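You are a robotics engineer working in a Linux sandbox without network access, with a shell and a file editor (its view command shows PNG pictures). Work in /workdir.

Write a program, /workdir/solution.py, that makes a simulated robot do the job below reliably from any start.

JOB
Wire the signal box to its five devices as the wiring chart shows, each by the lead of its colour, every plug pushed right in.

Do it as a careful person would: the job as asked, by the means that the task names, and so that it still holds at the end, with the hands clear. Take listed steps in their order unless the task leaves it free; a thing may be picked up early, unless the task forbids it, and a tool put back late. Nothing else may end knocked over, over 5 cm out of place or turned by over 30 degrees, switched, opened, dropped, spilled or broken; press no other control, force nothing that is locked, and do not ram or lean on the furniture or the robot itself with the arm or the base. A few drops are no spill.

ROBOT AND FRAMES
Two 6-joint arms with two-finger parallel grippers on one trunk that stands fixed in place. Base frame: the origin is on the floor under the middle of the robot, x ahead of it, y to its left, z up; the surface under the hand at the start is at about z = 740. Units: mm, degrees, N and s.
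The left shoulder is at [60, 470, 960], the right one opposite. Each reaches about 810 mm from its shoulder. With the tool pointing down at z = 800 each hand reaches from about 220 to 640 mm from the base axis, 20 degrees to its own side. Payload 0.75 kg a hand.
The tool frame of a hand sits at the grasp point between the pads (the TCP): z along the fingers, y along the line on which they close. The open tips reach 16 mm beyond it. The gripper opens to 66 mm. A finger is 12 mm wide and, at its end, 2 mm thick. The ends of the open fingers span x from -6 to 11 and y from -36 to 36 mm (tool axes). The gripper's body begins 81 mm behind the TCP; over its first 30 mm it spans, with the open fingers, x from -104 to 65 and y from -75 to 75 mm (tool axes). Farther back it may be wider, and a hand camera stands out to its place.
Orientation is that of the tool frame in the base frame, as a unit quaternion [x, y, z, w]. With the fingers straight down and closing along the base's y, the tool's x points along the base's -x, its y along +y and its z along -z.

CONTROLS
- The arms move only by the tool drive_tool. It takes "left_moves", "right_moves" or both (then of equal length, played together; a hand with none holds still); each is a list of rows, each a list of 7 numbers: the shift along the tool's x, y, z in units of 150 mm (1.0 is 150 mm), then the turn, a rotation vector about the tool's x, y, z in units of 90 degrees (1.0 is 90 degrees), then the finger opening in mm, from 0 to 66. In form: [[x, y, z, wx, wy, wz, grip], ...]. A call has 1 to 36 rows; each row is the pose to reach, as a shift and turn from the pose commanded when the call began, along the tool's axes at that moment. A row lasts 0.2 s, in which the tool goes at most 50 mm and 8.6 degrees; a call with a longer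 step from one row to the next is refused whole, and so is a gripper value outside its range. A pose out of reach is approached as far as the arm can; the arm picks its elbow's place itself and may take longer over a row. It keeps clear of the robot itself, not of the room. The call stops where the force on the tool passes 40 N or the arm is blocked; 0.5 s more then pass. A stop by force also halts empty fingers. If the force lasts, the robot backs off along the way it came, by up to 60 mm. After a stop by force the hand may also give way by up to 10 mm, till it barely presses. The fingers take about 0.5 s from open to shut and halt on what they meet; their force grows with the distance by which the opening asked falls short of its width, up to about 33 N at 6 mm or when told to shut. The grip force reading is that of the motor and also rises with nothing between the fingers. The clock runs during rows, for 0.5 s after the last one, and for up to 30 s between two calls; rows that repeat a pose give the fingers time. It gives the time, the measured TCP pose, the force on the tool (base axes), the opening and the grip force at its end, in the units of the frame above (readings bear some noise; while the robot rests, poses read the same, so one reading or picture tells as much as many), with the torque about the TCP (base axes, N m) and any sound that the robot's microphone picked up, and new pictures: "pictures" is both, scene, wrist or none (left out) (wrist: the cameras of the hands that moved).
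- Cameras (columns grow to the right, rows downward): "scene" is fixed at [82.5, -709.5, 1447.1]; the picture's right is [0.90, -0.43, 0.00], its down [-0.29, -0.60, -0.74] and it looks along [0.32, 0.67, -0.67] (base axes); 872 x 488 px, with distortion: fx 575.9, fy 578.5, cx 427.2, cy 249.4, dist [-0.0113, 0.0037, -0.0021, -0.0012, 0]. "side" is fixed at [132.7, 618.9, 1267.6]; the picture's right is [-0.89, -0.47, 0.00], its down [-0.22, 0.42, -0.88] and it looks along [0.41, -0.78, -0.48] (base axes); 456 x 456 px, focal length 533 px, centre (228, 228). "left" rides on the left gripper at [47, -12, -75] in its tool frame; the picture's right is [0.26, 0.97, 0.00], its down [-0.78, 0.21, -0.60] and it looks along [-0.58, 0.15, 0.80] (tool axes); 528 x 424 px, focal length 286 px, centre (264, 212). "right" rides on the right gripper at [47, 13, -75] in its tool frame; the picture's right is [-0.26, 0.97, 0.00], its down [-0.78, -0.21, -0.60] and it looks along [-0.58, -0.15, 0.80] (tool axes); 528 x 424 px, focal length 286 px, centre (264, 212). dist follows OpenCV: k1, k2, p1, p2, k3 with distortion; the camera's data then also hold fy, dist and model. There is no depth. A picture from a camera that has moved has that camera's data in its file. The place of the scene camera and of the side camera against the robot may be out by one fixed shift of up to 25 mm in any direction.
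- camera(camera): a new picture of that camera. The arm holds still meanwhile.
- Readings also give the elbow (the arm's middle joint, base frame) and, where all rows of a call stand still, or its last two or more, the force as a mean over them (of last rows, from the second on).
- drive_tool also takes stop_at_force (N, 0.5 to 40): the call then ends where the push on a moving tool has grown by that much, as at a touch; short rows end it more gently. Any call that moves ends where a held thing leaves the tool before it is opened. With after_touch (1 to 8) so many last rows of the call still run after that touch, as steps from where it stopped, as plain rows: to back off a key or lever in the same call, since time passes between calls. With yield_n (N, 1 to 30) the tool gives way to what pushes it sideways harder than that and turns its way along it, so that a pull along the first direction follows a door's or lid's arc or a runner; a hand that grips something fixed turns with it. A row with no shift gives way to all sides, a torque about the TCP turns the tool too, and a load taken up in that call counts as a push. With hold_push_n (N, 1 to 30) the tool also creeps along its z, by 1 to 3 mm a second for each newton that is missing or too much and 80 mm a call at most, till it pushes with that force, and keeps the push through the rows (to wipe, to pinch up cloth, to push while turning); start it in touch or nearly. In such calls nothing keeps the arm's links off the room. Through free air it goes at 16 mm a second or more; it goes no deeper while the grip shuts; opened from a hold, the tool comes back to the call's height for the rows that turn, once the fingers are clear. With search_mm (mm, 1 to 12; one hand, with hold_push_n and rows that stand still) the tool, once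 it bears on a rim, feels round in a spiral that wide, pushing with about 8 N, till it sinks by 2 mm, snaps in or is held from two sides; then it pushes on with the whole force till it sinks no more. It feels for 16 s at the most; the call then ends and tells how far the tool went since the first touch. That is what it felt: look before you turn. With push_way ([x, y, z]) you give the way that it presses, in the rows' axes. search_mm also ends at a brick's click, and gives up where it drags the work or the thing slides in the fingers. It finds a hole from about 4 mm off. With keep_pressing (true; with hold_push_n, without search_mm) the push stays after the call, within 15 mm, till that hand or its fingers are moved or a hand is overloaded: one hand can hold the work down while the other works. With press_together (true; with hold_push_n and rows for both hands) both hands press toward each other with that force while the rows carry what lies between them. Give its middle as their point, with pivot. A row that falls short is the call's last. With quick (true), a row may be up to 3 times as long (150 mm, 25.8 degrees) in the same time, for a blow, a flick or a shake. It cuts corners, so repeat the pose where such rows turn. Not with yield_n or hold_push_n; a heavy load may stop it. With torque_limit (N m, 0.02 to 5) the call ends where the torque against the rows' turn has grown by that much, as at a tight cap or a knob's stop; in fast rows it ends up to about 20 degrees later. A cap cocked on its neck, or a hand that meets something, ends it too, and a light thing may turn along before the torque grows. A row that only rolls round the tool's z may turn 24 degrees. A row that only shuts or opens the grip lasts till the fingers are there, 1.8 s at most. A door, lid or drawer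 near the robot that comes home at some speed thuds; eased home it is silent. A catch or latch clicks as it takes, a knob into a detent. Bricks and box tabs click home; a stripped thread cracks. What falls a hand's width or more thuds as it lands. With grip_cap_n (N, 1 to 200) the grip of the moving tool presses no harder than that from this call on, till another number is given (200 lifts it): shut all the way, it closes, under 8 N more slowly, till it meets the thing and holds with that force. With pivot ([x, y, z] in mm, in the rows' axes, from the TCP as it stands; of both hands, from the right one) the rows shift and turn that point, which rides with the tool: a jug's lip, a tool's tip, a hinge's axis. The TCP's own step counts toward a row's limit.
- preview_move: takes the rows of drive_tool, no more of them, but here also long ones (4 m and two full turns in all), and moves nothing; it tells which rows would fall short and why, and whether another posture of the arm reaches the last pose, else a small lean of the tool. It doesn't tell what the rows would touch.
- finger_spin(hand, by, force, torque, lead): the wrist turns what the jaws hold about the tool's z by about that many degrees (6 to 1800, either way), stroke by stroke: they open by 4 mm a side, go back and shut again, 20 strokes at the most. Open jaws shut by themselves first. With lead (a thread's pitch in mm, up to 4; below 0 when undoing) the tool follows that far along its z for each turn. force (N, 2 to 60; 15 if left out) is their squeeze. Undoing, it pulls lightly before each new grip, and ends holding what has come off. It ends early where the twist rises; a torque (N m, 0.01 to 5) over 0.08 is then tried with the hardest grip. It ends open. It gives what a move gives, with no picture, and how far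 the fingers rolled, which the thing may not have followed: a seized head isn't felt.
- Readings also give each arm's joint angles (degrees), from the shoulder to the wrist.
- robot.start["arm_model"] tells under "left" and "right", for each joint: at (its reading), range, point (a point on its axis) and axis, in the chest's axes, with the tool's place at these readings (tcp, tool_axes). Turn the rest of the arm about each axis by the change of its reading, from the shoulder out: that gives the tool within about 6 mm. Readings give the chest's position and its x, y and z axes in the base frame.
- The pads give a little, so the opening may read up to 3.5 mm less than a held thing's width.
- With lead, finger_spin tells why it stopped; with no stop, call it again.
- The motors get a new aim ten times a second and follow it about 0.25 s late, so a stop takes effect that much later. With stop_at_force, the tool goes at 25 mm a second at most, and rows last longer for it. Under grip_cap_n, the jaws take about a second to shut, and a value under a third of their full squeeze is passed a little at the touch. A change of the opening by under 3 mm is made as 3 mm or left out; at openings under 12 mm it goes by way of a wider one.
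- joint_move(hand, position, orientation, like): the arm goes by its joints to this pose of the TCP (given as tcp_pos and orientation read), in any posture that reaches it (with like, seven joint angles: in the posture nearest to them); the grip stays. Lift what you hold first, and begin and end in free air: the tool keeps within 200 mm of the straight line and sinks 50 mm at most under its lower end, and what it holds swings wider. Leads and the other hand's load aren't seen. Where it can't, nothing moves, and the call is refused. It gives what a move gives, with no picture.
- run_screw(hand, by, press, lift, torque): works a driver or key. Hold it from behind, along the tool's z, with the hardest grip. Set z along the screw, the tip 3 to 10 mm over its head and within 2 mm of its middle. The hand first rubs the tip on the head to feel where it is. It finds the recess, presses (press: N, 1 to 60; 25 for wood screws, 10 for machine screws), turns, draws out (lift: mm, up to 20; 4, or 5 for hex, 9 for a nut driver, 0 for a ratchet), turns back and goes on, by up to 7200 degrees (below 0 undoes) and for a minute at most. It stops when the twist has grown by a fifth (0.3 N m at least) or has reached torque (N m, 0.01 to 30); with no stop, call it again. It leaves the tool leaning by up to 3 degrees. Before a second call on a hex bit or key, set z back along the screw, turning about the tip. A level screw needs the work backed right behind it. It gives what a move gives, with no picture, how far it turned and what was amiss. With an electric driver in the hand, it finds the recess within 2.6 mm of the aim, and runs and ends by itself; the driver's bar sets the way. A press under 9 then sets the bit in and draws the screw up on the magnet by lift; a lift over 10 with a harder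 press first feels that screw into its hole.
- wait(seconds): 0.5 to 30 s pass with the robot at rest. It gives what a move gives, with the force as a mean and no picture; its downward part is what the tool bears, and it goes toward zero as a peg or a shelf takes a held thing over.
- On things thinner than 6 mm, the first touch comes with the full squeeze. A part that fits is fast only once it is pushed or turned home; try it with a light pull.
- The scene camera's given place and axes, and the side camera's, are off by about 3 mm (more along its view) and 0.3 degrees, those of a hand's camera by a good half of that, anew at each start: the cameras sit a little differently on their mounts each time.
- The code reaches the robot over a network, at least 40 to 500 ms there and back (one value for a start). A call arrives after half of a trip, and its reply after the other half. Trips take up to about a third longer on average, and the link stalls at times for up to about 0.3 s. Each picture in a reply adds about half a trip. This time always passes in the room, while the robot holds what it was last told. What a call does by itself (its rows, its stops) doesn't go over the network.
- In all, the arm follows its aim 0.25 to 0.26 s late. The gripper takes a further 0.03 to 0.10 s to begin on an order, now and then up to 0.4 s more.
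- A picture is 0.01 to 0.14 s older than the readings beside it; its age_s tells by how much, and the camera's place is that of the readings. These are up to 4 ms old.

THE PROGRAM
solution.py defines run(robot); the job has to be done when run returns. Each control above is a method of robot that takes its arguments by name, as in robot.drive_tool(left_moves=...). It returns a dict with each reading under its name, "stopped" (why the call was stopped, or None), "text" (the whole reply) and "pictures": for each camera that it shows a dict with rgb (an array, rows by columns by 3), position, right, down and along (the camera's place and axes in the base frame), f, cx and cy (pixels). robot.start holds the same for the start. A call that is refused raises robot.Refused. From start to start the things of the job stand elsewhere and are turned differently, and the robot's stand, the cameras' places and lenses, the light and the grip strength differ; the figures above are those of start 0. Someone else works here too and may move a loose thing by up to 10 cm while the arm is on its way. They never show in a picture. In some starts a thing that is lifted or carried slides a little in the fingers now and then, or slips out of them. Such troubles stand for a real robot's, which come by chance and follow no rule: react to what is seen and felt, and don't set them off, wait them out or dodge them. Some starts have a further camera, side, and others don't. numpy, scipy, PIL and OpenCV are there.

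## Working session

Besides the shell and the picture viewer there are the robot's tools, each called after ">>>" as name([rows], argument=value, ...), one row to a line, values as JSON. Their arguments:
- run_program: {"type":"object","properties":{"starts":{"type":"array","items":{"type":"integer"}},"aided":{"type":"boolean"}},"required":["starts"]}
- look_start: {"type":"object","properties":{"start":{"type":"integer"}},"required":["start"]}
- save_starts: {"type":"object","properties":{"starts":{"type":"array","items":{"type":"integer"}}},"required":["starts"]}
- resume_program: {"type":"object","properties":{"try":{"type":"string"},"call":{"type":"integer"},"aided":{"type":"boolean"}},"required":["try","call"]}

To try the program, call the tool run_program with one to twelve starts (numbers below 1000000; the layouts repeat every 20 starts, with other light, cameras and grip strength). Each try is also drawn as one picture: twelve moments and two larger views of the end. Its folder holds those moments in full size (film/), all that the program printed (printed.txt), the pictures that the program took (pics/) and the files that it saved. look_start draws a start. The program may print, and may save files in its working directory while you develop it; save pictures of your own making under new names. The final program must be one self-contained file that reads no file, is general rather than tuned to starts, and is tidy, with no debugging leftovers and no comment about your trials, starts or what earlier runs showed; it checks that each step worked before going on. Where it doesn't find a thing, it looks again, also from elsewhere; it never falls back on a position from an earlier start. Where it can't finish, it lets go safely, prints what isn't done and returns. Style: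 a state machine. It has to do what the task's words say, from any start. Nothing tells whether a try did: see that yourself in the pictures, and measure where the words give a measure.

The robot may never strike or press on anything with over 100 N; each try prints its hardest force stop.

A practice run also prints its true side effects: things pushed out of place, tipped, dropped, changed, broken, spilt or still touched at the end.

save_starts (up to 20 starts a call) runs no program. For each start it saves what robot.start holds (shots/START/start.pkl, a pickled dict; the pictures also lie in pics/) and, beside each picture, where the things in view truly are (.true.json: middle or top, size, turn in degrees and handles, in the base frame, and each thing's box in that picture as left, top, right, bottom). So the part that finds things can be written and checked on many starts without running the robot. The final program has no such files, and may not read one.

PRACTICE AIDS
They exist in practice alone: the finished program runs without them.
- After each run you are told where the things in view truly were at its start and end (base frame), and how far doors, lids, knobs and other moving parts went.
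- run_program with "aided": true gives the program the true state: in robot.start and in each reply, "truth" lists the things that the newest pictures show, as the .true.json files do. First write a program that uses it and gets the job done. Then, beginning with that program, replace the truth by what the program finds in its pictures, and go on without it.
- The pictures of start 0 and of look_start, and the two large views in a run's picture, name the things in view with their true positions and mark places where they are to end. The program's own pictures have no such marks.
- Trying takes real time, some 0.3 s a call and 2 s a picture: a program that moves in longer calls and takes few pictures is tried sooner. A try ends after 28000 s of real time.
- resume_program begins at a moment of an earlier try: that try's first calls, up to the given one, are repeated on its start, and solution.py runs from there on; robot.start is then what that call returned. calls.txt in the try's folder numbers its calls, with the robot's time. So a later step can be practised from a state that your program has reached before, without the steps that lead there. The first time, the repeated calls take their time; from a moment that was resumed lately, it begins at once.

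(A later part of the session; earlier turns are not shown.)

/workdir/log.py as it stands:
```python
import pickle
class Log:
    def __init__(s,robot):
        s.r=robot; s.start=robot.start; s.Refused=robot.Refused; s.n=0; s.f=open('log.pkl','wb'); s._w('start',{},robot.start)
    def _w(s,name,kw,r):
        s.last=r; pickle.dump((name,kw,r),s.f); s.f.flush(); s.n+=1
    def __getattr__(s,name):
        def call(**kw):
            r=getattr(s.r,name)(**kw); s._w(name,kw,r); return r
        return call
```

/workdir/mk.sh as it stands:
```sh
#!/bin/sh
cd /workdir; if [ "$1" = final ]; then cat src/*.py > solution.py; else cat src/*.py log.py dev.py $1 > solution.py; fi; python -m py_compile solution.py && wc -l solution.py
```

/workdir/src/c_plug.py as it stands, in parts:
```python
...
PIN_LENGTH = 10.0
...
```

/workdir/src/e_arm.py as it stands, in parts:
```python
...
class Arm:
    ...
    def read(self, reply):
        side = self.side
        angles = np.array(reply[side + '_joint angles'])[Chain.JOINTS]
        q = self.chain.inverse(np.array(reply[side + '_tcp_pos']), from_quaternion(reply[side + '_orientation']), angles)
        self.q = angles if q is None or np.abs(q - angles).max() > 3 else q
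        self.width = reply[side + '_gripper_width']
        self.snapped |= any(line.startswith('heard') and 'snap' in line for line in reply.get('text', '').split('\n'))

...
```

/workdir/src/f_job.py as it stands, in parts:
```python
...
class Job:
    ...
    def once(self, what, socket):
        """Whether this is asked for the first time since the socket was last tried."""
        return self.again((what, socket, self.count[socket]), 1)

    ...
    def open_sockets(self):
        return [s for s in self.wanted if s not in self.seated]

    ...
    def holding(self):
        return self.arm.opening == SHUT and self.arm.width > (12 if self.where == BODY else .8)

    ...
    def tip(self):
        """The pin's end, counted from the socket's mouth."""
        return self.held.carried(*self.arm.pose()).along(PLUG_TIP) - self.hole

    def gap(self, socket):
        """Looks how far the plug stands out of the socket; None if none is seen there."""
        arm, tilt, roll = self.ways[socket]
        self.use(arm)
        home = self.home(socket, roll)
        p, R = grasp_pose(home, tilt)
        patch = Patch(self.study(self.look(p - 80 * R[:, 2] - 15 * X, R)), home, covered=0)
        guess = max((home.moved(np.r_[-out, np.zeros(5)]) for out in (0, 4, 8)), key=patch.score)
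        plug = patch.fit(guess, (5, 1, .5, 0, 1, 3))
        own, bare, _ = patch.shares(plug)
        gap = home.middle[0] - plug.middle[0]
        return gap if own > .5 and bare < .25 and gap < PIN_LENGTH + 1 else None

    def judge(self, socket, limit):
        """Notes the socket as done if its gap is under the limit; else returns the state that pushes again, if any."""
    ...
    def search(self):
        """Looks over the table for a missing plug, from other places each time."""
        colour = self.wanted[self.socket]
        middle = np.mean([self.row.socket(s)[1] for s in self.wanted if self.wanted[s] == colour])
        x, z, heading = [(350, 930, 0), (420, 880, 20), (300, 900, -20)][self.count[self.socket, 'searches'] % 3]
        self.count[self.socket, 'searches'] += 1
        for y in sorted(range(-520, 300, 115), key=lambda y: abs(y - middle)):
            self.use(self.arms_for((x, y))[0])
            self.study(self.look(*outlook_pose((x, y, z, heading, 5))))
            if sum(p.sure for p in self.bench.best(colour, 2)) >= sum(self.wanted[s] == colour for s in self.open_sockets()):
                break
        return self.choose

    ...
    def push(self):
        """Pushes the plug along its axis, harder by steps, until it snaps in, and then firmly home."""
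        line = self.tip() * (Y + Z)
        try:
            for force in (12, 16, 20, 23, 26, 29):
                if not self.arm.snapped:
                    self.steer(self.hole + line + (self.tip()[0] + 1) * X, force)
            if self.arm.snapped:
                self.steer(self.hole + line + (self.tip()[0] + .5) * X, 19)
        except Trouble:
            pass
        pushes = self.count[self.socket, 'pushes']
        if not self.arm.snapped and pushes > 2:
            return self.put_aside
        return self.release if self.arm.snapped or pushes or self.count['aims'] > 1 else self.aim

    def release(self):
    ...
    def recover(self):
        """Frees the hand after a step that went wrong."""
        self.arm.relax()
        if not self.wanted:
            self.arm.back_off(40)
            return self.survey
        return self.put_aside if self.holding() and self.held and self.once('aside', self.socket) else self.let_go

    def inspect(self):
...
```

```bash
cd /workdir; cat dev.py | head -80; cat odd.py; python odd.py 022 | cut -c1-220 | head -120
```

```text
# ---- development tracing
import time as _time, traceback as _tb, builtins as _b
np.set_printoptions(precision=1, suppress=True, linewidth=200, sign=' ')
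TRACE = []
_out = open('states.txt', 'w')
def say(*a): _b.print(*a, file=_out); _out.flush()
def _force(a): return np.array(a.robot.last[a.side + '_ft_force'])
def _wrap_state(name):
    f = getattr(Job, name)
    def g(self, *a):
        n0, t0 = self.robot.n, _time.process_time()
        try:
            r = f(self, *a)
        except Exception as e:
            say('%3d %s TROUBLE %r' % (self.robot.n - 1, name, e))
            if not isinstance(e, Trouble): print(_tb.format_exc())
            raise
        a = self.arm; x = ''; nxt = r and r.__name__
        if name == 'survey': x = '%s %s' % (self.row.face, [(p.colour[0], *np.int32(p.middle[:2]).tolist(), int(p.heading), int(p.sure)) for p in self.bench.plugs])
        if name == 'learn_wiring': x = str(self.wanted)
        if name in ('choose', 'approach') and self.plug and nxt in ('approach', 'plan', 'peer'): x = '%s->%s %s %.0f own %.2f%s%s%s pinch %s' % (self.plug.colour, self.socket, np.int32(self.plug.middle[:2]), self.plug.heading, self.plug.own, '' if self.plug.sure else ' UNSURE', ' CROSSED' * bool(self.plug.crossed), ' AHEAD' * bool(self.keep_off), np.int32(np.array(list(self.plug.pinching.values())) * 100))
        if nxt == 'search': x = self.socket
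        if name == 'tug' and nxt == 'let_go': x = 'at %s w %.1f' % (self.grasps[-1][0].along(CABLE), a.width)
        if name == 'plan' and nxt == 'grasp': x = 'tilt %s where %s ' % (self.tilt, self.where) + ('spot %s %.0f' % (self.spot.middle[:2], self.spot.heading) if self.spot else 'roll %s' % self.ways.get(self.socket, [0] * 3)[2])
        if name in ('grasp', 'regrasp'): x = 'w %.1f' % a.width
        if name == 'aim': x = 'hole %s held %s %s' % ((self.hole - self.row.socket(self.socket))[1:], self.held.middle, turn_vector(hand_axes(0, self.tilt) @ self.held.axes))
        if name in ('feel', 'push'): x = 'tip %s F %s snap %s' % (self.tip(), _force(a), a.snapped)
        say('%3d %s %-8s %2dc %4.1fs > %s  %s' % (self.robot.n - 1, a.side[0], name, self.robot.n - n0, _time.process_time() - t0, nxt, x))
        return r
    g.__name__ = name
    setattr(Job, name, g)
for _n in 'survey learn_wiring choose search peer approach plan grasp tug lay_down let_go carry aim feel push release regrasp put_aside recover inspect'.split():
    _wrap_state(_n)
_gap = Job.gap
def _g(self, s):
    r = _gap(self, s); say('      gap', s, r if r is None else round(r, 1)); return r
Job.gap = _g
_move = Arm.move
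def _m(self, p, R, press=None, step=35., picture=False):
    p0 = self.pose()[0]
    r = _move(self, p, R, press, step, picture); at, Ra = self.pose()
    TRACE.append(dict(n=self.robot.n - 1, side=self.side, p0=p0, p=p, e=at - p, er=turn_vector(Ra @ R.T), F=_force(self), press=press and press[0], way=self.way.copy(), sag=self.sag.copy(), q=self.q, snap=self.snapped, w=self.width,
                      tip=JOB.tip() if JOB.held is not None and JOB.hole is not None else None, socket=JOB.socket, errors=self.errors.copy(), face=JOB.row.face, ys=dict(JOB.row.y)))
    return r
Arm.move = _m
def run(robot):
    global JOB
    JOB = Job(Log(robot))
    try: JOB.run()
    finally:
        pickle.dump(TRACE, open('trace.pkl', 'wb')); say('END', sorted(JOB.seated)); print('END', len(JOB.seated), JOB.robot.n, 'calls')
"""the states of a run that are not part of a plain first-time success"""
import sys,re,glob
for run in sys.argv[1:]:
  for f in sorted(glob.glob('runs/%s*/states.txt'%run)):
    print('==',f[5:-11]);S=[l for l in open(f).read().split('\n') if l]
    k=0
    while k<len(S):
        w=[l[6:].split()[0] if not l.strip().startswith(('gap','END')) else 'gap' for l in S[k:k+10]]
        if w==['choose','approach','plan','grasp','carry','aim','feel','push','gap','release'] and '> choose' in S[k+9] and 'snap True' in S[k+7] and not 'None' in S[k+8]:
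            c=int(re.search(r'(\d+)c',S[k+6]).group(1));pin=re.search(r'own \S+(.*)',S[k+1]).group(1);wd=float(S[k+3].split()[-1])
            ang=[float(x) for x in re.findall(r'\[(.*?)\]',S[k+5])[-1].split()]
            if c>20 or 'CROSS' in pin or int(re.search(r'\[ *(\d+)',pin).group(1))>7 or wd>16.8 or max(map(abs,ang))>6: print('  ok',S[k+1][:6],re.search(r'\w+->\w+',S[k+1]).group(0),pin,'w',wd,ang,'feel',c)
            k+=10;continue
        l=S[k];k+=1
        if re.search(r'choose .*> approach|carry  .*> aim|lay_down .*> let_go|let_go .*> choose|survey|learn_wiring|release .*> choose',l) or re.match(r' +gap \S+ (-|0\.)',l): continue
        print(re.sub(r' +',' ',re.sub(r' +\d+\.\ds',' ',l))[:150])
== 022_start39
 9 r choose 0c > search 1
 11 l search 2c > choose 
 95 r approach 1c > choose 
147 r approach 1c > choose 
  ok 175 r  green->1  CROSSED pinch [  0   0  45   0] w 14.8 [0.0, -1.3, -0.2] feel 6
204 l approach 2c > plan green->CHUCK [ 375 89] 54 own 0.88 AHEAD pinch [ 0 105 0 28]
204 l plan 0c > grasp tilt 20 where -9.5 spot [ 450. 180.] 34
213 l grasp 9c > lay_down w 14.8
222 l approach 1c > plan yellow->3 [ 466 19] -50 own 0.99 pinch [ 0 0 0 19]
222 l plan 0c > grasp tilt 20 where -9.5 spot [390. -80.] -34
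231 l grasp 9c > lay_down w 14.8
268 l approach 2c > choose 
  ok 269 l  yellow->DOOR  CROSSED pinch [  0   0  13   0] w 14.8 [0.0, -0.2, 0.4] feel 6
297 l approach 1c > plan green->CHUCK [ 474 220] 73 own 0.93 pinch [ 0 0 0 0]
297 l plan 0c > grasp tilt 20 where -9.5 roll -0.0
306 l grasp 9c > carry w 15.1
309 l aim 2c > feel hole [-0.1 -0.2] held [-11.4 0.6 15.7] [-0. 4.8 0.2]
314 l feel 5c > push tip [ 6.1 0.1 0.6] F [-13.1 8. -0.7] snap False
320 l push 6c > aim tip [12.3 -0.9 -0.3] F [-28.1 2.9 -12.3] snap False
321 aim TROUBLE Trouble('the left arm was stopped in row 5 (left hand): the force on the tool passed its limit at 40 N (the readings are from after th
322 l recover 1c > put_aside 
323 put_aside TROUBLE Trouble('the left arm was stopped in row 5 (left hand): the force on the tool passed its limit at 40 N (the readings are from af
324 l recover 1c > let_go 
329 l approach 1c > choose 
329 l choose 0c > search CHUCK
342 r search 13c > choose 
342 r choose 0c > choose 
342 r choose 0c > search CHUCK
356 r search 14c > choose 
356 r choose 0c > choose 
356 r choose 0c > search CHUCK
370 r search 14c > choose 
370 r choose 0c > choose 
370 r choose 0c > search CHUCK
384 r search 14c > choose 
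384 r choose 0c > choose 
384 r choose 0c > search CHUCK
398 r search 14c > choose 
398 r choose 0c > choose 
398 r choose 0c > inspect 
408 l inspect 10c > None 
END ['1', '2', '3', '4', '5', 'AIR', 'DOOR', 'LAMP', 'STOP']
== 022_start40
174 r approach 1c > choose 
227 r approach 1c > plan orange->LAMP [ 517 -222] -0 own 0.99 pinch [ 0 0 0 0]
227 r plan 0c > grasp tilt 20 where -45.0 spot [ 460. -250.] -14
238 r grasp 11c > lay_down w 2.5
247 r approach 1c > plan orange->LAMP [ 464 -256] -16 own 0.99 pinch [ 0 1 0 32]
247 r plan 0c > grasp tilt 20 where -9.5 roll 0.0
256 r grasp 9c > carry w 14.9
259 r aim 2c > feel hole [ 0. 0.4] held [-13.2 0.1 14. ] [-0. 3. 0.]
265 r feel 6c > push tip [ 5.1 0.8 -0.1] F [-23.2 -1.1 4.7] snap False
270 r push 5c > release tip [ 9.8 0.5 -0.1] F [-37.3 -3.4 6.9] snap True
274 r release 4c > regrasp 
281 r regrasp 7c > push w 14.9
282 r push 1c > release tip [ 9.7 0.1 -0.4] F [-19.7 2.7 4.4] snap True
288 l approach 2c > plan green->CHUCK [ 491 193] 49 own 0.94 pinch [ 0 0 0 0]
288 l plan 0c > grasp tilt 20 where -31.0 spot [ 460. 220.] 34
299 l grasp 11c > lay_down w 2.5
333 l choose 0c > inspect 
334 l inspect 1c > regrasp 
341 l regrasp 7c > push w 14.8
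342 l push 1c > release tip [10.2 0.5 -0.7] F [-10. -6.2 -3. ] snap True
346 l choose 0c > inspect 
353 r inspect 7c > regrasp 
360 r regrasp 7c > push w 14.9
361 r push 1c > release tip [ 10.3 0.3 0.2] F [-14. 5.3 -7.6] snap True
365 r choose 0c > inspect 
376 l inspect 11c > None 
END ['1', '2', '3', '4', '5', 'AIR', 'CHUCK', 'DOOR', 'LAMP', 'STOP']
== 022_start41
 37 r approach 1c > choose 
115 r approach 1c > choose 
144 l approach 2c > plan yellow->3 [ 448 12] -25 own 0.99 AHEAD pinch [ 0 0 0 0]
144 l plan 0c > grasp tilt 20 where -9.5 spot [390. -30.] -34
153 l grasp 9c > lay_down w 14.9
  ok 162 l  green->1  pinch [ 14   8  68   9] w 14.9 [0.0, -0.9, -0.0] feel 6
190 r approach 2c > plan yellow->3 [399 -40] -45 own 0.95 CROSSED pinch [ 32 0 84 0]
190 r plan 0c > grasp tilt 20 where -31.0 spot [ 400. -100.] -34
196 r grasp 6c > let_go w 25.7
230 r approach 2c > plan blue->2 [ 485 -262] -17 own 0.98 pinch [ 0 0 0 0]
230 r plan 0c > grasp tilt 20 where -31.0 spot [ 430. -150.] 31
241 r grasp 11c > lay_down w 2.6
  ok 250 r  blue->2  pinch [  0  71   0  79] w 15.2 [-0.0, 4.2, 3.0] feel 33
306 l approach 2c > choose 
336 r approach 2c > plan yellow->3 [400 -43] -65 own 0.86 CROSSED pinch [ 52 0 91 0]
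336 r plan 0c > grasp tilt 5 where -45.0 spot [380. -90.] -34
347 r grasp 11c > lay_down w 2.6
348 lay_down TROUBLE Trouble('the right arm was stopped in row 4 (right hand): the held thing left the tool; the commanded pose is now the measured on
349 r recover 1c > let_go 
354 r approach 1c > plan yellow->3 [377 -34] -80 own 0.98 CROSSED pinch [ 0 0 96 0]
354 r plan 0c > grasp tilt 5 where -9.5 spot [350. -80.] -34
365 r grasp 11c > lay_down w 14.9
374 let_go TROUBLE Trouble('the right arm was stopped in row 5 (right hand): the force on the tool passed its limit at 43 N (the readings are from aft
375 r recover 1c > let_go 
380 r approach 1c > plan yellow->3 [366 -79] -83 own 0.82 CROSSED pinch [ 44 13 1 0]
380 r plan 0c > grasp tilt 20 where 7.5 spot [ 350. -130.] -34
389 r grasp 9c > lay_down w 14.9
425 r choose 0c > inspect 
429 r inspect 4c > regrasp 
436 r regrasp 7c > push w 14.9
437 r push 1c > release tip [10.4 -0.8 0.1] F [-28.8 -6. 1.9] snap True
441 r choose 0c > inspect 
446 r inspect 5c > regrasp 
453 r regrasp 7c > push w 14.9
454 r push 1c > release tip [10.5 -0.3 -0.1] F [-29.8 -8.2 3.9] snap True
458 r choose 0c > inspect 
465 r inspect 7c > regrasp 
472 r regrasp 7c > push w 14.9
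473 r push 1c > release tip [10.6 -0.3 0.6] F [-23.2 -5.7 -7.1] snap True
477 r choose 0c > inspect 
486 l inspect 9c > regrasp 
493 l regrasp 7c > push w 14.9
494 l push 1c > release tip [11.6 -0.4 0.6] F [-25.3 10.3 -1. ] snap True
498 l choose 0c > inspect 
 gap CHUCK None
500 l inspect 2c > choose 
501 l approach 1c > plan green->CHUCK [521 -67] -37 own 0.96 pinch [ 6 50 61 16]
501 l plan 0c > tug Exception ignored on flushing sys.stdout:
BrokenPipeError: [Errno 32] Broken pipe
```

```bash
cd /workdir; python odd.py 022 > /tmp/o22.txt; sed -n '120,330p' /tmp/o22.txt | cut -c1-170
```

```text
501 l plan 0c > tug 
515 l tug 14c > let_go at [463.7 -23.3 748. ] w 3.3
520 l approach 1c > plan green->CHUCK [518 -13] -10 own 0.95 pinch [ 0 0 0 0]
520 l plan 0c > grasp tilt 20 where -45.0 spot [ 450. 40.] 14
531 l grasp 11c > lay_down w 2.6
566 l choose 0c > inspect 
577 r inspect 11c > None 
END ['1', '2', '3', '4', '5', 'AIR', 'CHUCK', 'DOOR', 'LAMP', 'STOP']
== 022_start42
175 r approach 1c > choose 
209 r approach 1c > plan orange->LAMP [ 519 -199] 11 own 0.99 pinch [ 4 63 0 31]
209 r plan 0c > grasp tilt 20 where -45.0 spot [ 420. -110.] 34
220 r grasp 11c > lay_down w 2.8
255 r approach 1c > choose 
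306 r choose 0c > inspect 
 gap 5 1.0
310 r inspect 4c > regrasp 
317 r regrasp 7c > push w 14.9
318 r push 1c > release tip [10.2 0.3 -0.3] F [-18. 0.2 3.1] snap True
322 r choose 0c > inspect 
329 r inspect 7c > regrasp 
336 r regrasp 7c > push w 15.0
337 r push 1c > release tip [11.1 -0.7 0.5] F [-12.2 4.3 -7.9] snap True
341 r choose 0c > inspect 
352 l inspect 11c > None 
END ['1', '2', '3', '4', '5', 'AIR', 'CHUCK', 'DOOR', 'LAMP', 'STOP']
== 022_start48
  ok 143 r  blue->2  pinch [ 14  64   0  67] w 15.1 [0.0, -0.3, -0.5] feel 5
197 l approach 2c > choose 
197 l choose 0c > search DOOR
198 l search 1c > choose 
199 l approach 1c > plan yellow->DOOR [ 419 9] 63 own 0.99 pinch [ 0 0 0 0]
199 l plan 0c > grasp tilt -8 where -9.5 spot [ 370. 20.] 34
208 l grasp 9c > lay_down w 14.8
246 l approach 2c > choose 
247 l approach 1c > plan yellow->DOOR [400 -2] 60 own 0.98 pinch [ 0 0 0 0]
247 l plan 0c > grasp tilt -8 where -9.5 spot [ 350. 100.] 34
256 l grasp 9c > lay_down w 14.8
265 l approach 1c > plan yellow->DOOR [ 373 80] 72 own 0.99 pinch [ 14 77 24 65]
265 l plan 0c > grasp tilt 20 where 7.5 spot [ 360. 130.] 34
271 l grasp 6c > let_go w 25.9
276 l approach 1c > plan green->CHUCK [ 398 78] 52 own 0.95 pinch [ 14 123 0 122]
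276 l plan 0c > grasp tilt 20 where -9.5 roll -0.0
281 l grasp 5c > let_go w 26.6
286 l approach 1c > plan yellow->DOOR [ 376 78] 74 own 0.98 pinch [ 14 70 1 77]
286 l plan 0c > grasp tilt 20 where 7.5 spot [ 350. 120.] 34
292 l grasp 6c > let_go w 25.6
  ok 324 l  yellow->DOOR  CROSSED pinch [ 24  77   0  37] w 14.8 [0.0, -0.4, 0.9] feel 6
351 l choose 0c > inspect 
353 l inspect 2c > regrasp 
360 l regrasp 7c > push w 14.8
361 l push 1c > release tip [10.4 0. -0.4] F [ -8.5 -11.4 -1.9] snap True
365 l choose 0c > inspect 
370 r inspect 5c > regrasp 
377 r regrasp 7c > push w 15.1
378 r push 1c > release tip [10.3 -0.9 0. ] F [-13.7 4.2 -3.6] snap True
382 r choose 0c > inspect 
383 r inspect 1c > regrasp 
390 r regrasp 7c > push w 15.1
391 r push 1c > release tip [11.4 0.4 -0.2] F [-23.1 -2.7 3.3] snap True
395 r choose 0c > inspect 
400 r inspect 5c > regrasp 
407 r regrasp 7c > push w 15.1
408 r push 1c > release tip [10.7 -0.1 0.3] F [-19.1 -1. -6.7] snap True
412 r choose 0c > inspect 
423 l inspect 11c > None 
END ['1', '2', '3', '4', '5', 'AIR', 'CHUCK', 'DOOR', 'LAMP', 'STOP']
== 022_start50
 9 r choose 0c > search 4
 10 r search 1c > choose 
 37 r approach 1c > plan blue->2 [ 386 -218] 21 own 0.99 pinch [ 0 52 0 85]
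 37 r plan 0c > grasp tilt 20 where -9.5 roll 0.0
 46 r grasp 9c > carry w 15.1
 49 r aim 2c > feel hole [-0.6 -0. ] held [-11.3 -0. 15.7] [-0. 22.8 0.4]
 54 r feel 5c > push tip [ 5.1 -0.1 2.8] F [-15.6 -8.4 4.4] snap False
 60 r push 6c > aim tip [21.4 -8.1 5.7] F [-16.7 -3.4 0.7] snap False
 63 r aim 3c > put_aside hole [ 0. 0.] held [-5.7 -2.1 11.1] [ -0. -20.4 -5.5]
 65 r put_aside 2c > lay_down 
 73 r choose 0c > search AIR
 75 r search 2c > choose 
127 r approach 1c > choose 
127 r choose 0c > peer orange->5 [425 -88] 78 own 0.51 UNSURE pinch [ 0 0 0 0]
129 r peer 2c > choose 
157 r approach 1c > plan blue->AIR [ 517 -316] 10 own 0.98 pinch [ 0 0 0 0]
157 r plan 0c > grasp tilt 13 where -45.0 spot [ 450. -260.] 34
166 r grasp 9c > lay_down w 2.9
203 l approach 2c > plan yellow->3 [ 429 34] -26 own 0.98 pinch [ 0 0 0 0]
203 l plan 0c > grasp tilt 20 where -9.5 spot [390. -20.] -34
212 l grasp 9c > lay_down w 14.9
250 l approach 2c > choose 
250 l choose 0c > search 1
251 l search 1c > choose 
278 l approach 1c > choose 
278 l choose 0c > search CHUCK
279 l search 1c > choose 
308 r approach 2c > plan yellow->DOOR [ 492 0] 39 own 0.99 pinch [ 0 65 0 75]
308 r plan 0c > grasp tilt 20 where 7.5 spot [ 400. 30.] 34
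317 r grasp 9c > lay_down w 15.1
354 r approach 2c > plan blue->2 [ 449 -143] 45 own 0.99 pinch [ 8 0 0 0]
354 r plan 0c > grasp tilt 20 where -9.5 roll 0.0
361 r grasp 7c > let_go w 20.9
  ok 366 r  blue->2  pinch [ 6  0  0  0] w 20.9 [0.0, -3.2, 1.1] feel 5
391 r choose 0c > inspect 
397 r inspect 6c > regrasp 
404 r regrasp 7c > push w 14.9
405 r push 1c > release tip [10.3 -0.1 -0.2] F [-29.3 -7.5 5.4] snap True
409 r choose 0c > inspect 
418 l inspect 9c > regrasp 
425 l regrasp 7c > push w 14.9
426 l push 1c > release tip [10.7 -1.3 0.1] F [-28.2 11.6 1.7] snap True
430 l choose 0c > inspect 
441 r inspect 11c > None 
END ['1', '2', '3', '4', '5', 'AIR', 'CHUCK', 'DOOR', 'LAMP', 'STOP']
== 022_start51
 10 r approach 1c > plan orange->LAMP [ 443 -157] -7 own 0.99 AHEAD pinch [ 0 0 0 0]
 10 r plan 0c > grasp tilt 20 where -9.5 spot [ 410. -120.] 7
 19 r grasp 9c > lay_down w 14.9
133 r approach 1c > choose 
271 r approach 2c > plan blue->2 [ 515 -249] -13 own 0.98 pinch [ 0 0 0 0]
271 r plan 0c > grasp tilt 20 where -45.0 spot [ 450. -350.] -34
282 r grasp 11c > lay_down w 2.5
  ok 291 r  blue->2  pinch [  0   0  21   0] w 14.9 [-0.0, 6.8, 1.7] feel 7
317 r choose 0c > inspect 
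319 r inspect 2c > regrasp 
326 r regrasp 7c > push w 14.9
327 r push 1c > release tip [10.5 -1.1 0.6] F [-13.8 0.5 -9. ] snap True
331 r choose 0c > inspect 
334 r inspect 3c > regrasp 
341 r regrasp 7c > push w 14.9
342 r push 1c > release tip [10.5 -1.7 -0.1] F [-27. -1.5 4.4] snap True
346 r choose 0c > inspect 
355 l inspect 9c > regrasp 
362 l regrasp 7c > push w 14.9
363 l push 1c > release tip [11. -0.4 -0.5] F [ -3.4 -15.4 -3. ] snap True
367 l choose 0c > inspect 
378 r inspect 11c > None 
END ['1', '2', '3', '4', '5', 'AIR', 'CHUCK', 'DOOR', 'LAMP', 'STOP']
== 022_start53
 37 l approach 1c > choose 
  ok  39 r  blue->AIR  pinch [ 0  0  0  0] w 14.9 [0.0, 0.0, -0.7] feel 21
 80 r approach 1c > plan red->4 [ 464 -375] 29 own 0.98 AHEAD pinch [ 0 0 0 0]
 80 r plan 0c > grasp tilt 13 where -9.5 spot [ 400. -370.] 34
 89 r grasp 9c > lay_down w 14.8
125 r approach 1c > choose 
126 r approach 1c > plan blue->2 [ 439 -216] 16 own 0.98 AHEAD pinch [ 0 0 0 0]
126 r plan 0c > grasp tilt 20 where -9.5 spot [ 460. -250.] 5
135 r grasp 9c > lay_down w 14.9
  ok 198 r  red->STOP  CROSSED pinch [  3   0  20   0] w 14.9 [-0.0, -0.1, 1.1] feel 5
226 l approach 2c > choose 
227 l approach 1c > plan green->1 [ 474 137] 27 own 0.53 CROSSED pinch [ 68 67 71 65]
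227 l plan 0c > tug 
239 l tug 12c > let_go at [ 383. 57.3 748. ] w 5.6
243 l choose 0c > peer green->1 [ 451 115] 35 own 0.55 UNSURE CROSSED pinch [ 57 147 57 164]
245 l peer 2c > choose 
245 l choose 0c > search 1
258 r search 13c > choose 
289 r approach 1c > plan red->4 [ 411 -350] 44 own 0.98 pinch [ 0 0 0 0]
289 r plan 0c > grasp tilt 13 where -45.0 spot [ 380. -320.] 34
300 r grasp 11c > lay_down w 2.5
337 l approach 2c > plan green->CHUCK [ 418 123] 64 own 0.95 pinch [ 14 83 3 98]
337 l plan 0c > grasp tilt 20 where -9.5 roll -0.0
347 l grasp 10c > carry w 14.8
350 l aim 2c > put_aside hole [ 0. 0.] held [-12.6 -0.3 20.8] [ -0. -20.1 0.6]
352 l put_aside 2c > lay_down 
360 l choose 0c > peer green->CHUCK [ 461 64] -8 own 0.98 UNSURE pinch [ 14 6 11 66]
362 l peer 2c > choose 
362 l choose 0c > search CHUCK
375 r search 13c > choose 
377 l approach 2c > plan green->CHUCK [ 459 72] 5 own 0.97 pinch [ 14 11 97 70]
377 l plan 0c > grasp tilt 20 where -9.5 roll -0.0
387 l grasp 10c > carry w 14.9
390 l aim 2c > put_aside hole [-0. -0.2] held [-5.8 -0. 22.3] [ 0. 0. 0.]
392 l put_aside 2c > lay_down 
401 l approach 1c > plan green->1 [ 471 17] -34 own 0.95 pinch [ 0 0 0 0]
401 l plan 0c > grasp tilt 24 where -9.5 roll -20.0
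410 l grasp 9c > carry w 14.8
413 l aim 2c > feel hole [-0.1 -0.1] held [-11.8 0.2 17.5] [ 0. 1.9 -1.4]
418 l feel 5c > push tip [ 6.7 0.4 -0.1] F [-13.9 11.5 1. ] snap False
424 l push 6c > aim tip [10.6 -0.2 -0.2] F [-18.2 -5. -9.2] snap False
427 l aim 3c > feel hole [ 0.5 -0.4] held [-12.3 0.4 19.6] [ 0.1 8.3 -3. ]
432 l feel 5c > push tip [ 5.2 3. -0.3] F [-4.1 -1.1 -3.4] snap False
438 l push 6c > release tip [ 5.4 2.2 -0.3] F [-23.6 0.7 -6.8] snap False
 gap 1 None
443 l approach 1c > plan green->1 [488 -4] -21 own 0.94 pinch [ 0 0 0 0]
443 l plan 0c > grasp tilt 24 where -9.5 roll -20.0
452 l grasp 9c > carry w 14.8
455 l aim 2c > feel hole [-0.2 0. ] held [-11.6 0.3 18.2] [ 0. 3.2 -0.7]
460 l feel 5c > push tip [ 5.3 2.7 -1.3] F [-16.6 14.5 2.7] snap False
466 l push 6c > aim tip [11.3 0.4 -0.8] F [-14.1 -13. -5.2] snap False
469 l aim 3c > feel hole [ 0. -0.1] held [-12.6 -0.2 19.9] [ 0.1 8.1 -3.4]
474 l feel 5c > push tip [ 8. 0.4 -0.4] F [-11.2 9.8 0.5] snap False
480 l push 6c > release tip [13.2 -0.6 -0.5] F [-27. 4.3 3.3] snap False
 gap 1 3.7
484 l release 4c > regrasp 
491 l regrasp 7c > push w 14.9
495 l push 4c > release tip [11.5 0.3 -0.8] F [-33.8 16.8 4.1] snap True
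501 r approach 2c > plan green->CHUCK [ 529 73] 46 own 0.95 CROSSED pinch [ 16 0 92 0]
501 r plan 0c > grasp tilt 30 where -31.0 spot [ 420. 130.] 34
512 r grasp 11c > lay_down w 2.3
548 l choose 0c > inspect 
 gap DOOR 3.1
549 l inspect 1c > regrasp 
556 l regrasp 7c > push w 14.9
562 l push 6c > release tip [10.2 0.5 -0.7] F [-30.6 0.8 4.9] snap False
566 l choose 0c > inspect 
572 r inspect 6c > regrasp 
579 r regrasp 7c > push w 14.9
580 r push 1c > release tip [10.3 0.1 -0.3] F [-12.3 7.4 -3. ] snap True
584 r choose 0c > inspect 
595 l inspect 11c > None 
END ['1', '2', '3', '4', '5', 'AIR', 'CHUCK', 'DOOR', 'LAMP', 'STOP']
```

```bash
cd /workdir; grep -A4 -E ' push .*> aim' runs/0{17,18,19,20,21,22}_*/states.txt | cut -c6-190 | sed 's/states.txt//' | head -80
```

```text
018_start8/:316 r push      6c  0.0s > aim  tip [ 6.4 -2.5 -0.7] F [-19.    5.9  -3.9] snap False
018_start8/-319 r aim       3c  0.9s > feel  hole [ 0.  0.] held [-11.4  -0.6  19.9] [-0.   2.8  0.9]
018_start8/-324 r feel      5c  0.0s > push  tip [ 6.7 -5.3 -0.8] F [-0.1  6.4 -3.5] snap False
018_start8/-330 r push      6c  0.0s > release  tip [ 7.  -5.5 -0.7] F [-23.6   0.4  -7. ] snap False
018_start8/-      gap CHUCK None

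019_start31/:212 l push      6c  0.0s > aim  tip [ 10.5   1.1   2.1] F [-9.6 11.5 -4.2] snap False
019_start31/-213 aim TROUBLE Trouble('the left arm was stopped in row 4 (left hand): the force on the tool passed its limit at 40 N (the readings are from after the stop); the
019_start31/-214 l recover   1c  0.0s > put_aside  
019_start31/-216 l put_aside  2c  0.0s > lay_down  
019_start31/-220 l lay_down  4c  0.0s > let_go  

020_start33/:415 l push      6c  0.0s > aim  tip [10.6 -0.4  0.4] F [-23.6  -2.7  -6.6] snap False
020_start33/-416 aim TROUBLE Trouble('the left arm was stopped in row 5 (left hand): the force on the tool passed its limit at 40 N (the readings are from after the stop); the
020_start33/-417 l recover   1c  0.0s > put_aside  
020_start33/-419 l put_aside  2c  0.0s > lay_down  
020_start33/-423 l lay_down  4c  0.0s > let_go  

020_start37/: 37 r push      6c  0.0s > aim  tip [ 7.1  1.6  4.4] F [-27.6   0.5  -7. ] snap False
020_start37/- 40 r aim       3c  0.8s > feel  hole [ 0.  0.] held [-10.6   0.7  15.5] [-0.1  9.6  2.5]
020_start37/- 79 r feel     39c  0.3s > push  tip [ 6.9  1.5  2.3] F [-16.4  -5.9   1.6] snap False
020_start37/- 83 r push      4c  0.0s > release  tip [ 12.2   1.2   2.7] F [-27.4  -8.1   0.9] snap True
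020_start37/-      gap 2 -1.7

020_start58/:327 r push      6c  0.0s > aim  tip [ 8.4  0.1 -2. ] F [-20.8   6.6  -4.7] snap False
020_start58/-330 r aim       3c  0.8s > feel  hole [-0.1 -0.2] held [-9.4  1.2 14.4] [-0.  -1.3  1.6]
020_start58/-336 r feel      6c  0.0s > push  tip [ 5.4  0.4 -0.4] F [-16.5  -5.5  -1.5] snap False
020_start58/-340 r push      4c  0.0s > release  tip [11.3  0.5 -0.3] F [-28.1  -8.2  -0.5] snap True
020_start58/-      gap 2 -0.2

022_start39/:320 l push      6c  0.0s > aim  tip [12.3 -0.9 -0.3] F [-28.1   2.9 -12.3] snap False
022_start39/-321 aim TROUBLE Trouble('the left arm was stopped in row 5 (left hand): the force on the tool passed its limit at 40 N (the readings are from after the stop); the
022_start39/-322 l recover   1c  0.0s > put_aside  
022_start39/-323 put_aside TROUBLE Trouble('the left arm was stopped in row 5 (left hand): the force on the tool passed its limit at 40 N (the readings are from after the stop
022_start39/-324 l recover   1c  0.0s > let_go  

022_start50/: 60 r push      6c  0.0s > aim  tip [21.4 -8.1  5.7] F [-16.7  -3.4   0.7] snap False
022_start50/- 63 r aim       3c  0.6s > put_aside  hole [ 0.  0.] held [-5.7 -2.1 11.1] [ -0.  -20.4  -5.5]
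022_start50/- 65 r put_aside  2c  0.0s > lay_down  
022_start50/- 69 r lay_down  4c  0.0s > let_go  
022_start50/- 73 r let_go    4c  0.3s > choose  

022_start53/:424 l push      6c  0.0s > aim  tip [10.6 -0.2 -0.2] F [-18.2  -5.   -9.2] snap False
022_start53/-427 l aim       3c  0.5s > feel  hole [ 0.5 -0.4] held [-12.3   0.4  19.6] [ 0.1  8.3 -3. ]
022_start53/-432 l feel      5c  0.0s > push  tip [ 5.2  3.  -0.3] F [-4.1 -1.1 -3.4] snap False
022_start53/-438 l push      6c  0.0s > release  tip [ 5.4  2.2 -0.3] F [-23.6   0.7  -6.8] snap False
022_start53/-      gap 1 None

022_start53/:466 l push      6c  0.0s > aim  tip [11.3  0.4 -0.8] F [-14.1 -13.   -5.2] snap False
022_start53/-469 l aim       3c  0.7s > feel  hole [ 0.  -0.1] held [-12.6  -0.2  19.9] [ 0.1  8.1 -3.4]
022_start53/-474 l feel      5c  0.0s > push  tip [ 8.   0.4 -0.4] F [-11.2   9.8   0.5] snap False
022_start53/-480 l push      6c  0.0s > release  tip [13.2 -0.6 -0.5] F [-27.    4.3   3.3] snap False
022_start53/-      gap 1 3.7

022_start61/:339 r push      4c  0.0s > aim  tip [ 10.3   0.6   1.9] F [-3.4 -4.   0.2] snap False
022_start61/-340 aim TROUBLE Trouble('the right arm was stopped in row 5 (right hand): the force on the tool passed its limit at 40 N (the readings are from after the stop); t
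022_start61/-341 r recover   1c  0.0s > put_aside  
022_start61/-343 r put_aside  2c  0.0s > lay_down  
022_start61/-347 r lay_down  4c  0.0s > let_go  

022_start61/:375 r push      6c  0.0s > aim  tip [ 8.7 -2.6  0.6] F [-36.9 -11.5   3.6] snap False
022_start61/-378 r aim       3c  0.6s > feel  hole [-0.7  0.1] held [-14.6  -1.2  12.3] [-0.   7.9  2.6]
022_start61/-383 r feel      5c  0.0s > push  tip [ 7.1 -2.4  1.1] F [-13.9 -10.    2.4] snap False
022_start61/-389 r push      6c  0.0s > release  tip [13.2 -0.2  0.4] F [-30.9  -3.8 -10.1] snap False
022_start61/-      gap 2 4.9grep: runs/017_*/states.txt: No such file or directory
grep: runs/021_*/states.txt: No such file or directory
```

```bash
cd /workdir; cp -r src old/src_ctx8a; grep -n "PIN_LENGTH *[,=]" src/*.py | head -3; python - <<'E'
s=open('src/f_job.py').read()
s=s.replace('''    def gap(self, socket):
        """Looks how far''','''    def inserted(self):
        """Whether the held plug's pin seems nearly all the way in the socket."""
        return self.hole is not None and np.all(np.abs(self.tip() - (PIN_LENGTH + 1.5) * X) < (2.5, 2.5, 3))

    def gap(self, socket):
        """Looks how far''')
s=s.replace('''        """Looks over the table for a missing plug, from other places each time."""
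        colour = self.wanted[self.socket]
''','''        """Looks for a missing plug in the sockets already tried, then over the table, from other places each time."""
        colour = self.wanted[self.socket]
        for socket in self.open_sockets():
            if socket in self.ways and self.wanted[socket] == colour and self.judge(socket, -np.inf):
                return self.regrasp
''')
s=s.replace('''        return self.release if self.arm.snapped or pushes or self.count['aims'] > 1 else self.aim
''','''        return self.release if self.arm.snapped or self.inserted() or pushes or self.count['aims'] > 1 else self.aim
''')
s=s.replace('''        return self.put_aside if self.holding() and self.held and self.once('aside', self.socket) else self.let_go
''','''        if not (self.holding() and self.held):
            return self.let_go
        return self.release if self.inserted() else self.put_aside if self.once('aside', self.socket) else self.let_go
''')
open('src/f_job.py','w').write(s)
E
cat src/c_plug.py
```

```text
src/c_plug.py:5:PIN_LENGTH = 10.0
# ------------------------------------------------------------------ plugs

PLUG_HALF = 8.0         # half the body's thickness
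PLUG_TIP = 22.5         # from the plug's middle to the end of its pin
PIN_LENGTH = 10.0
BODY_MIDDLE = -10.0     # along the plug from its middle
BOOT_END = -33.0
HOLDS = BODY, BOOT, NUT, CABLE = -9.5, -31., 7.5, -45.     # where to grip it
LEAD_LENGTH = 440.0
HARMLESS = .07          # share of a finger's landing place that leads may take
RING = np.array([(np.cos(a), np.sin(a)) for a in np.arange(12) * np.pi / 6])


def rounded_box(first, last, half, radius):
    """Points on the skin of a box with rounded edges."""
    ways = [(np.sin(a), np.cos(a) * c, np.cos(a) * s) for a in np.radians([-90, -60, -30, 0, 30, 60, 90]) for c, s in RING]
    ways, inner = np.round(ways, 6), half - radius
    return np.array([(x, y, z) + radius * w for w in ways
                     for x in (first + radius, last - radius) for y in (-inner, inner) for z in (-inner, inner)
                     if w @ X * (x - (first + last) / 2) >= 0 and w @ Y * y >= 0 and w @ Z * z >= 0])


def cone(*sections):
    return np.array([(x, r * c, r * s) for x, r in sections for c, s in RING])


RIGID_PARTS = (rounded_box(-22.5, 2.6, PLUG_HALF, 4.4), cone((-22, 5), (BOOT_END, 3)))
COLOURED_PARTS = RIGID_PARTS + (cone((BOOT_END, 2.25), (-37, 2.25)),)
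CORD = cone((0, 1.9), (-30, 1.9))


class Plug:
    """A plug's pose: its middle, and its axes with x toward the pin."""

    def __init__(self, colour, middle, axes):
        self.colour, self.middle, self.axes = colour, np.array(middle, float), axes

    @property
    def heading(self):
        return np.degrees(np.arctan2(self.axes[1, 0], self.axes[0, 0]))

    def along(self, distance):
        return self.middle + distance * self.axes[:, 0]

    def within(self, p, R):
        """As seen from a frame."""
        return Plug(self.colour, R.T @ (self.middle - p), R.T @ self.axes)

    def carried(self, p, R):
        """Where it is when the frame that it is given in has this pose."""
        return Plug(self.colour, p + R @ self.middle, R @ self.axes)

    def moved(self, change):
        """Shifted and turned about the body's middle, in its own axes."""
        axes = self.axes @ turn(change[3:])
        return Plug(self.colour, self.along(BODY_MIDDLE) + self.axes @ change[:3] - BODY_MIDDLE * axes[:, 0], axes)


def descend(cost, x, steps):
    """A least cost near x."""
    return minimize(cost, x, method='Nelder-Mead', options={
        'initial_simplex': x + np.r_[[0 * x], np.diag(steps)], 'xatol': .01, 'fatol': .25, 'maxfev': 300}).x


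class Patch:
    """The piece of a picture around a plug, in which its outline is fitted to its colour.

    covered tells how far fingers and other leads may be taken to lie before the plug.
    """

    def __init__(self, view, plug, covered=.8):
        self.view = view
        middle = plug.along(BODY_MIDDLE)
        self.scale = ((middle - view.t) @ view.R[:, 2]) / view.f * 3
        self.size = 270
        self.corner = view.project(middle) - self.size / 2 / self.scale
        M = np.c_[np.eye(2) / self.scale, self.corner]

        def cut(image, border):
            return cv2.warpAffine(image, M, (self.size,) * 2, flags=cv2.INTER_LINEAR | cv2.WARP_INVERSE_MAP, borderValue=border)
        self.own = cut(view.tint[plug.colour], 0)
        self.coloured = cut(view.coloured, 0)
        self.hidden = cut(view.dark + view.coloured - view.tint[plug.colour], 1)
        chroma, core = cut(view.chroma, 0), cv2.erode(self.own, np.ones((9, 9)))
        full = cv2.GaussianBlur(chroma * core, (0, 0), 4) / np.maximum(cv2.GaussianBlur(core, (0, 0), 4), 1e-4)
        share = np.minimum(chroma / np.maximum(full, .02), 4 * self.own).clip(0, 1)
        self.gain = np.float32(2 * share - 1 + covered * self.hidden)

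    def outline(self, plug, parts):
        mask = np.zeros((self.size,) * 2, np.uint8)
        for part in parts:
            pixels = (self.view.project(plug.middle + part @ plug.axes.T) - self.corner) * self.scale
            cv2.fillConvexPoly(mask, cv2.convexHull(np.int32(pixels * 16)), 1, cv2.LINE_8, 4)
        return mask

    def score(self, plug, parts=COLOURED_PARTS):
        """Square millimetres of the plug's colour within its outline, less those of the background."""
        mask = self.outline(plug, parts)
        return cv2.mean(self.gain, mask)[0] * cv2.countNonZero(mask) / 9

    def fit(self, plug, spreads):
        """The best pose near the given one; spreads tells how far each shift and turn may be off."""
        spreads = np.array(spreads, float)
        free = np.eye(6)[spreads > 0] * spreads
        steps = np.minimum(1, np.array([2, 2, 2, 8, 8, 8])[spreads > 0] / spreads[spreads > 0])
        x = np.zeros(len(free))
        for size in (1, .5):
            x = descend(lambda x: 3 * x @ x - self.score(plug.moved(x @ free)), x, size * steps)
        return plug.moved(x @ free)

    def fit_held(self, plug, rolls):
        """The pose of a plug in the fingers, its roll aside. The pitch shows only faintly, so all pitches are weighed."""
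        self.gain *= np.hypot(*(np.indices(self.gain.shape) - self.size / 2)) < 78
        parts = max(([part @ turn(X * roll).T for part in RIGID_PARTS] for roll in rolls), key=lambda p: self.score(plug, p))

        def change(x, pitch):
            return np.r_[x[:3] * (4, 2, 3), 0, pitch, 4 * x[3]]

        def cost(x, pitch):
            cord = CORD @ turn((0, 20 * x[4], 25 * x[5])).T + BOOT_END * X
            return x @ x - self.score(plug.moved(change(x, pitch)), parts + [cord])
        steps = np.array([.2, .25, .25, .3, .3, .25])
        fits = {0: descend(lambda x: cost(x, 0), np.zeros(6), 2 * steps)}
        for pitch in sorted(range(-24, 31, 3), key=abs):
            fits[pitch] = descend(lambda x: cost(x, pitch), fits[pitch - 3 * np.sign(pitch)], steps)
        costs = np.array([cost(x, pitch) for pitch, x in fits.items()])
        weights = np.exp((costs.min() - costs) / .5) * (.2 + np.exp(-np.array(list(fits)) ** 2 / 4.5))
        mean = np.average([change(x, pitch) for pitch, x in fits.items()], axis=0, weights=weights)
        plug = plug.moved(mean)
        axes = plug.axes @ turn(Y * .35 * max(mean[4], 0))      # seen from behind, a nose droops more than it seems to
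        return Plug(plug.colour, plug.along(PLUG_TIP) - PLUG_TIP * axes[:, 0], axes)

    def shares(self, plug):
        """Shares of the outline in the plug's colour and in plain background, and of its rim in that colour."""
        mask = self.outline(plug, COLOURED_PARTS)
        rim = cv2.dilate(mask, np.ones((25, 25))) - cv2.dilate(mask, np.ones((7, 7)))
        own, hidden = cv2.mean(self.own, mask)[0], cv2.mean(self.hidden, mask)[0]
        return own, 1 - own - hidden, cv2.mean(self.own, rim)[0]

    def zone(self, plug, along, across):
        return self.outline(plug, [np.array([(x - .3 * z, y, z) for x in along for y in across for z in (-5, 7)])])

    def crowding(self, plug, where):
        """How much of either finger's landing place, at this distance along the plug, is taken by leads."""
        free = 1 - cv2.dilate(self.outline(plug, COLOURED_PARTS + (cone((-37, 2.25), (-55, 2.25)),)), np.ones((7, 7)))
        return max(cv2.mean(self.coloured, free * self.zone(plug, (where - 7, where + 7), (8 * side, 16 * side)))[0]
                   for side in (-1, 1))

    def crossing(self, plug, first, last):
        """How much of a stretch of the plug lies under other leads."""
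        return cv2.mean(self.coloured - self.own, self.zone(plug, (first, last), (-8, 8)))[0]


class Find(Plug):
    """A plug on the table, with what one view tells about it."""

    def __init__(self, plug, patch):
        super().__init__(plug.colour, plug.middle, plug.axes)
        self.view = patch.view
        self.own, bare, spill = patch.shares(plug)
        self.sure = self.own > .6 and bare < .27 and spill < .2
        self.likely = self.sure or self.own > .25 and bare < .15
        self.crossed = patch.crossing(plug, -22, 26) > .04
        self.pinching = {where: patch.crowding(plug, where) + 2 * patch.crossing(plug, where - 7, where + 7)
                         for where in HOLDS}
        if not self.crossed:        # the fingers can close over a lead that only lies beside the body
            self.pinching[BODY] = min(self.pinching[BODY], 2 * HARMLESS)


def plugs_on_table(view, colour, face):
    """The plugs of a colour that lie in view, before the row's face."""
    size, level = 500, TABLE + PLUG_HALF
    middle = np.array([face - size / 2 - 8, view.t[1], level])
    flat = view.flatten(view.tint[colour], middle, X, Y, size, size)
    depth = cv2.distanceTransform(cv2.morphologyEx(np.uint8(flat > .5), cv2.MORPH_CLOSE, np.ones((3, 3))), cv2.DIST_L2, 5)
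    depth, found = cv2.GaussianBlur(depth, (0, 0), 1.5), []
    for _ in range(6):
        _, top, _, at = cv2.minMaxLoc(depth)
        if top < 3.6:
            break
        cv2.circle(depth, at, 15, 0, -1)
        body = middle + np.r_[np.array(at) - (size - 1) / 2, 0]
        if np.linalg.norm(body - view.t) > 420 or body[0] - view.t[0] > 2.2 * (view.t[2] - level):
            continue
        guesses = [Plug(colour, body - BODY_MIDDLE * R[:, 0], R) for R in (turn(Z * h) for h in range(0, 360, 20))]
        patch = Patch(view, guesses[0])
        guess = max(guesses, key=patch.score)
        plug = max((patch.fit(guess.moved(np.r_[np.zeros(5), flip]), (8, 8, 0, 0, 0, 30)) for flip in (0, 180)), key=patch.score)
        found.append(Find(plug, patch))
    return [plug for plug in found if plug.likely]


def lead_pieces(view, plug):
    """Follows the lead from a plug; gives each piece as a plug that would be gripped there by its cable."""
    at, heading = plug.along(BOOT_END) * (X + Y) + (TABLE + 3) * Z, plug.heading
    for _ in range(14):
        ways = {h: turn(Z * h) for h in heading + np.arange(-50, 51, 10)}
        cover = {h: view.flatten(view.tint[plug.colour], at - 8 * R[:, 0], R[:, 0], R[:, 1], 16, 3).mean()
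                 for h, R in ways.items()}
        heading = max(ways, key=lambda h: cover[h] - abs(h - heading) / 400)
        at = at - 10 * ways[heading][:, 0]
        if cover[heading] > .6:
            axes = turn(Z * ((heading + 90) % 180 - 90))
            piece = Plug(plug.colour, at + (PLUG_HALF - 3) * Z - CABLE * axes[:, 0], axes)
            yield Find(piece, Patch(view, piece))


class Bench:
    """What lies loose on the table, as last seen."""
    MIDDLE, STEP, SIZE = np.array([380, -120, TABLE + 3]), 2., (181, 501)

    def __init__(self):
        self.plugs = []     # the newest first
        self.leads = np.zeros(self.SIZE[::-1], bool)
        self.bends = {}     # where each lead's bend lay at first

    def note(self, view, face, colours, homes):
        """Takes in a view; plugs are looked for in the given colours, and not at their homes."""
        def flat(image):
            return view.flatten(image, self.MIDDLE, self.STEP * X, self.STEP * Y, *self.SIZE)
        self.leads = np.where(flat(1 - view.dark) > .7, flat(view.coloured) > .3, self.leads)
        self.plugs = [p for p in self.plugs if p.colour in colours
                      and not (view.sees(p.along(BODY_MIDDLE), 20) and Patch(view, p).shares(p)[1] > .6)]
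        for plug in (p for colour in colours for p in plugs_on_table(view, colour, face)):
            body = plug.along(BODY_MIDDLE)
            radius = 16 * view.f / np.linalg.norm(body - view.t)
            if any(np.linalg.norm(view.project(home.along(BODY_MIDDLE)) - view.project(body)) < radius
                   for home in homes if home.colour == plug.colour):
                continue
            twins = [p for p in self.plugs if p.colour == plug.colour and np.linalg.norm(p.along(BODY_MIDDLE) - body) < 14]
            if not any(p.sure > plug.sure or p.view is view and (p.sure, p.own) > (plug.sure, plug.own) for p in twins):
                self.plugs = [plug] + [p for p in self.plugs if p not in twins]
        for colour in colours:
            pair = self.best(colour, 2)
            if len(pair) == 2:
                self.bends.setdefault(colour, np.mean([p.along(-LEAD_LENGTH / 2) for p in pair], axis=0))

    def best(self, colour, number):
        return sorted((p for p in self.plugs if p.colour == colour), key=lambda p: not p.sure)[:number]

    def forget(self, plug):
        self.plugs = [p for p in self.plugs if p is not plug]

    def spots(self, plug, face, keep_off=()):
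        """Poses to lay the plug in, turned as its lead would have it; the free and near ones first."""
        def cell(point):
            return np.round((point - self.MIDDLE)[..., :2] / self.STEP + (np.array(self.SIZE) - 1) / 2).astype(int)
        free = np.uint8(~self.leads)
        for other in self.plugs:
            cv2.line(free, cell(other.along(-20)).tolist(), cell(other.along(18)).tolist(), 0, 8)
        for course in keep_off:
            cv2.polylines(free, [np.int32(cell(course))], False, 0, 12)
        room = cv2.distanceTransform(free, cv2.DIST_L2, 5) * self.STEP
        spots = np.array([(x, y, TABLE + PLUG_HALF) for x in np.arange(350, face - 85, 10) for y in range(-520, 280, 10)])
        drawn = spots - plug.along(-170)
        headings = np.arctan2(drawn[:, 1], drawn[:, 0]).clip(-.6, .6)
        ways = np.c_[np.cos(headings), np.sin(headings), 0 * headings]
        least = np.min([room[tuple(cell(spots + ways * along).T[::-1])] for along in (-25, -10, 5, 20)], axis=0)
        folding = np.maximum(0, 120 - np.linalg.norm(drawn, axis=1))
        for i in np.argsort(np.linalg.norm(spots - plug.middle, axis=1) + 2 * folding - 12 * np.minimum(least, 28)):
            yield Plug(plug.colour, spots[i], turn(Z * np.degrees(headings[i])))


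def overhang(home, point):
    """How far fingers at the point would reach into the room of a plug at its home."""
    return max(0, min(point[0] - home.along(-58)[0], 48 - abs(point[1] - home.middle[1])))


class Sequence:
    """Finds the order of work in which the fewest loose plugs come to lie under leads plugged before them.

    homes and loose give the plug of each socket; done is a frozen set of sockets.
    """

    def __init__(self, homes, loose, bends):
        self.homes, self.loose, self.bends = homes, loose, bends
        self.pairs = {colour: frozenset(s for s in homes if homes[s].colour == colour) for colour in HUES}
        self.threat, self.best = lru_cache(None)(self.threat), lru_cache(None)(self.best)

    def course(self, colour, done):
        """Points along a lead, whose slack stays on the side where its bend lay."""
        ends = [self.homes[s] if s in done else self.loose.get(s, self.homes[s]) for s in self.pairs[colour]]
        first, last = (end.along(-55) for end in ends)
        middle = (first + last) / 2
        way = self.bends.get(colour, middle) - middle - 100 * X
        apex = min((middle + way * far / np.linalg.norm(way) for far in range(0, 220, 10)),
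                   key=lambda p: abs(np.linalg.norm(p - first) + np.linalg.norm(p - last) + 70 - LEAD_LENGTH))
        corners = ends[0].middle, first, apex, last, ends[1].middle
        return np.concatenate([np.linspace(a, b, 20) for a, b in zip(corners, corners[1:])])

    def threat(self, socket, colour, done):
        """How much a lead with these sockets done hinders the plug for the socket."""
        plug, home = self.loose[socket], self.homes[socket]
        threat = sum(min(overhang(self.homes[s], plug.along(BODY)) / 10, 1) for s in done)
        if colour == plug.colour:
            mate, = self.pairs[colour] - {socket}
            if done or mate not in self.loose:
                return threat + .1 * (socket in PORTS)
            beside = self.loose[mate].middle[1]
            return .4 * ((home.middle[1] - beside) * np.sign(beside - plug.middle[1]) > 30)
        if done:
            room = min(np.linalg.norm((self.course(colour, done) - plug.along(along))[:, :2], axis=1).min()
                       for along in (-25, -10, 5))
            threat += np.clip((38 - room) / 28, 0, 1)
        return threat

    def risk(self, socket, done):
        return sum(self.threat(socket, colour, done & pair) for colour, pair in self.pairs.items())

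    def after(self, socket, done):
        """The least risk, and its order, of going on with this socket."""
        risk, order = self.best(done | {socket})
        return risk + self.risk(socket, done), (socket,) + order

    def best(self, done):
        return min((self.after(s, done) for s in self.loose if s not in done), default=(0, ()))
```

```bash
cd /workdir; ./mk.sh; python -c "import solution"; wc solution.py
```

```text
1516 solution.py
 1516  9786 77835 solution.py
```

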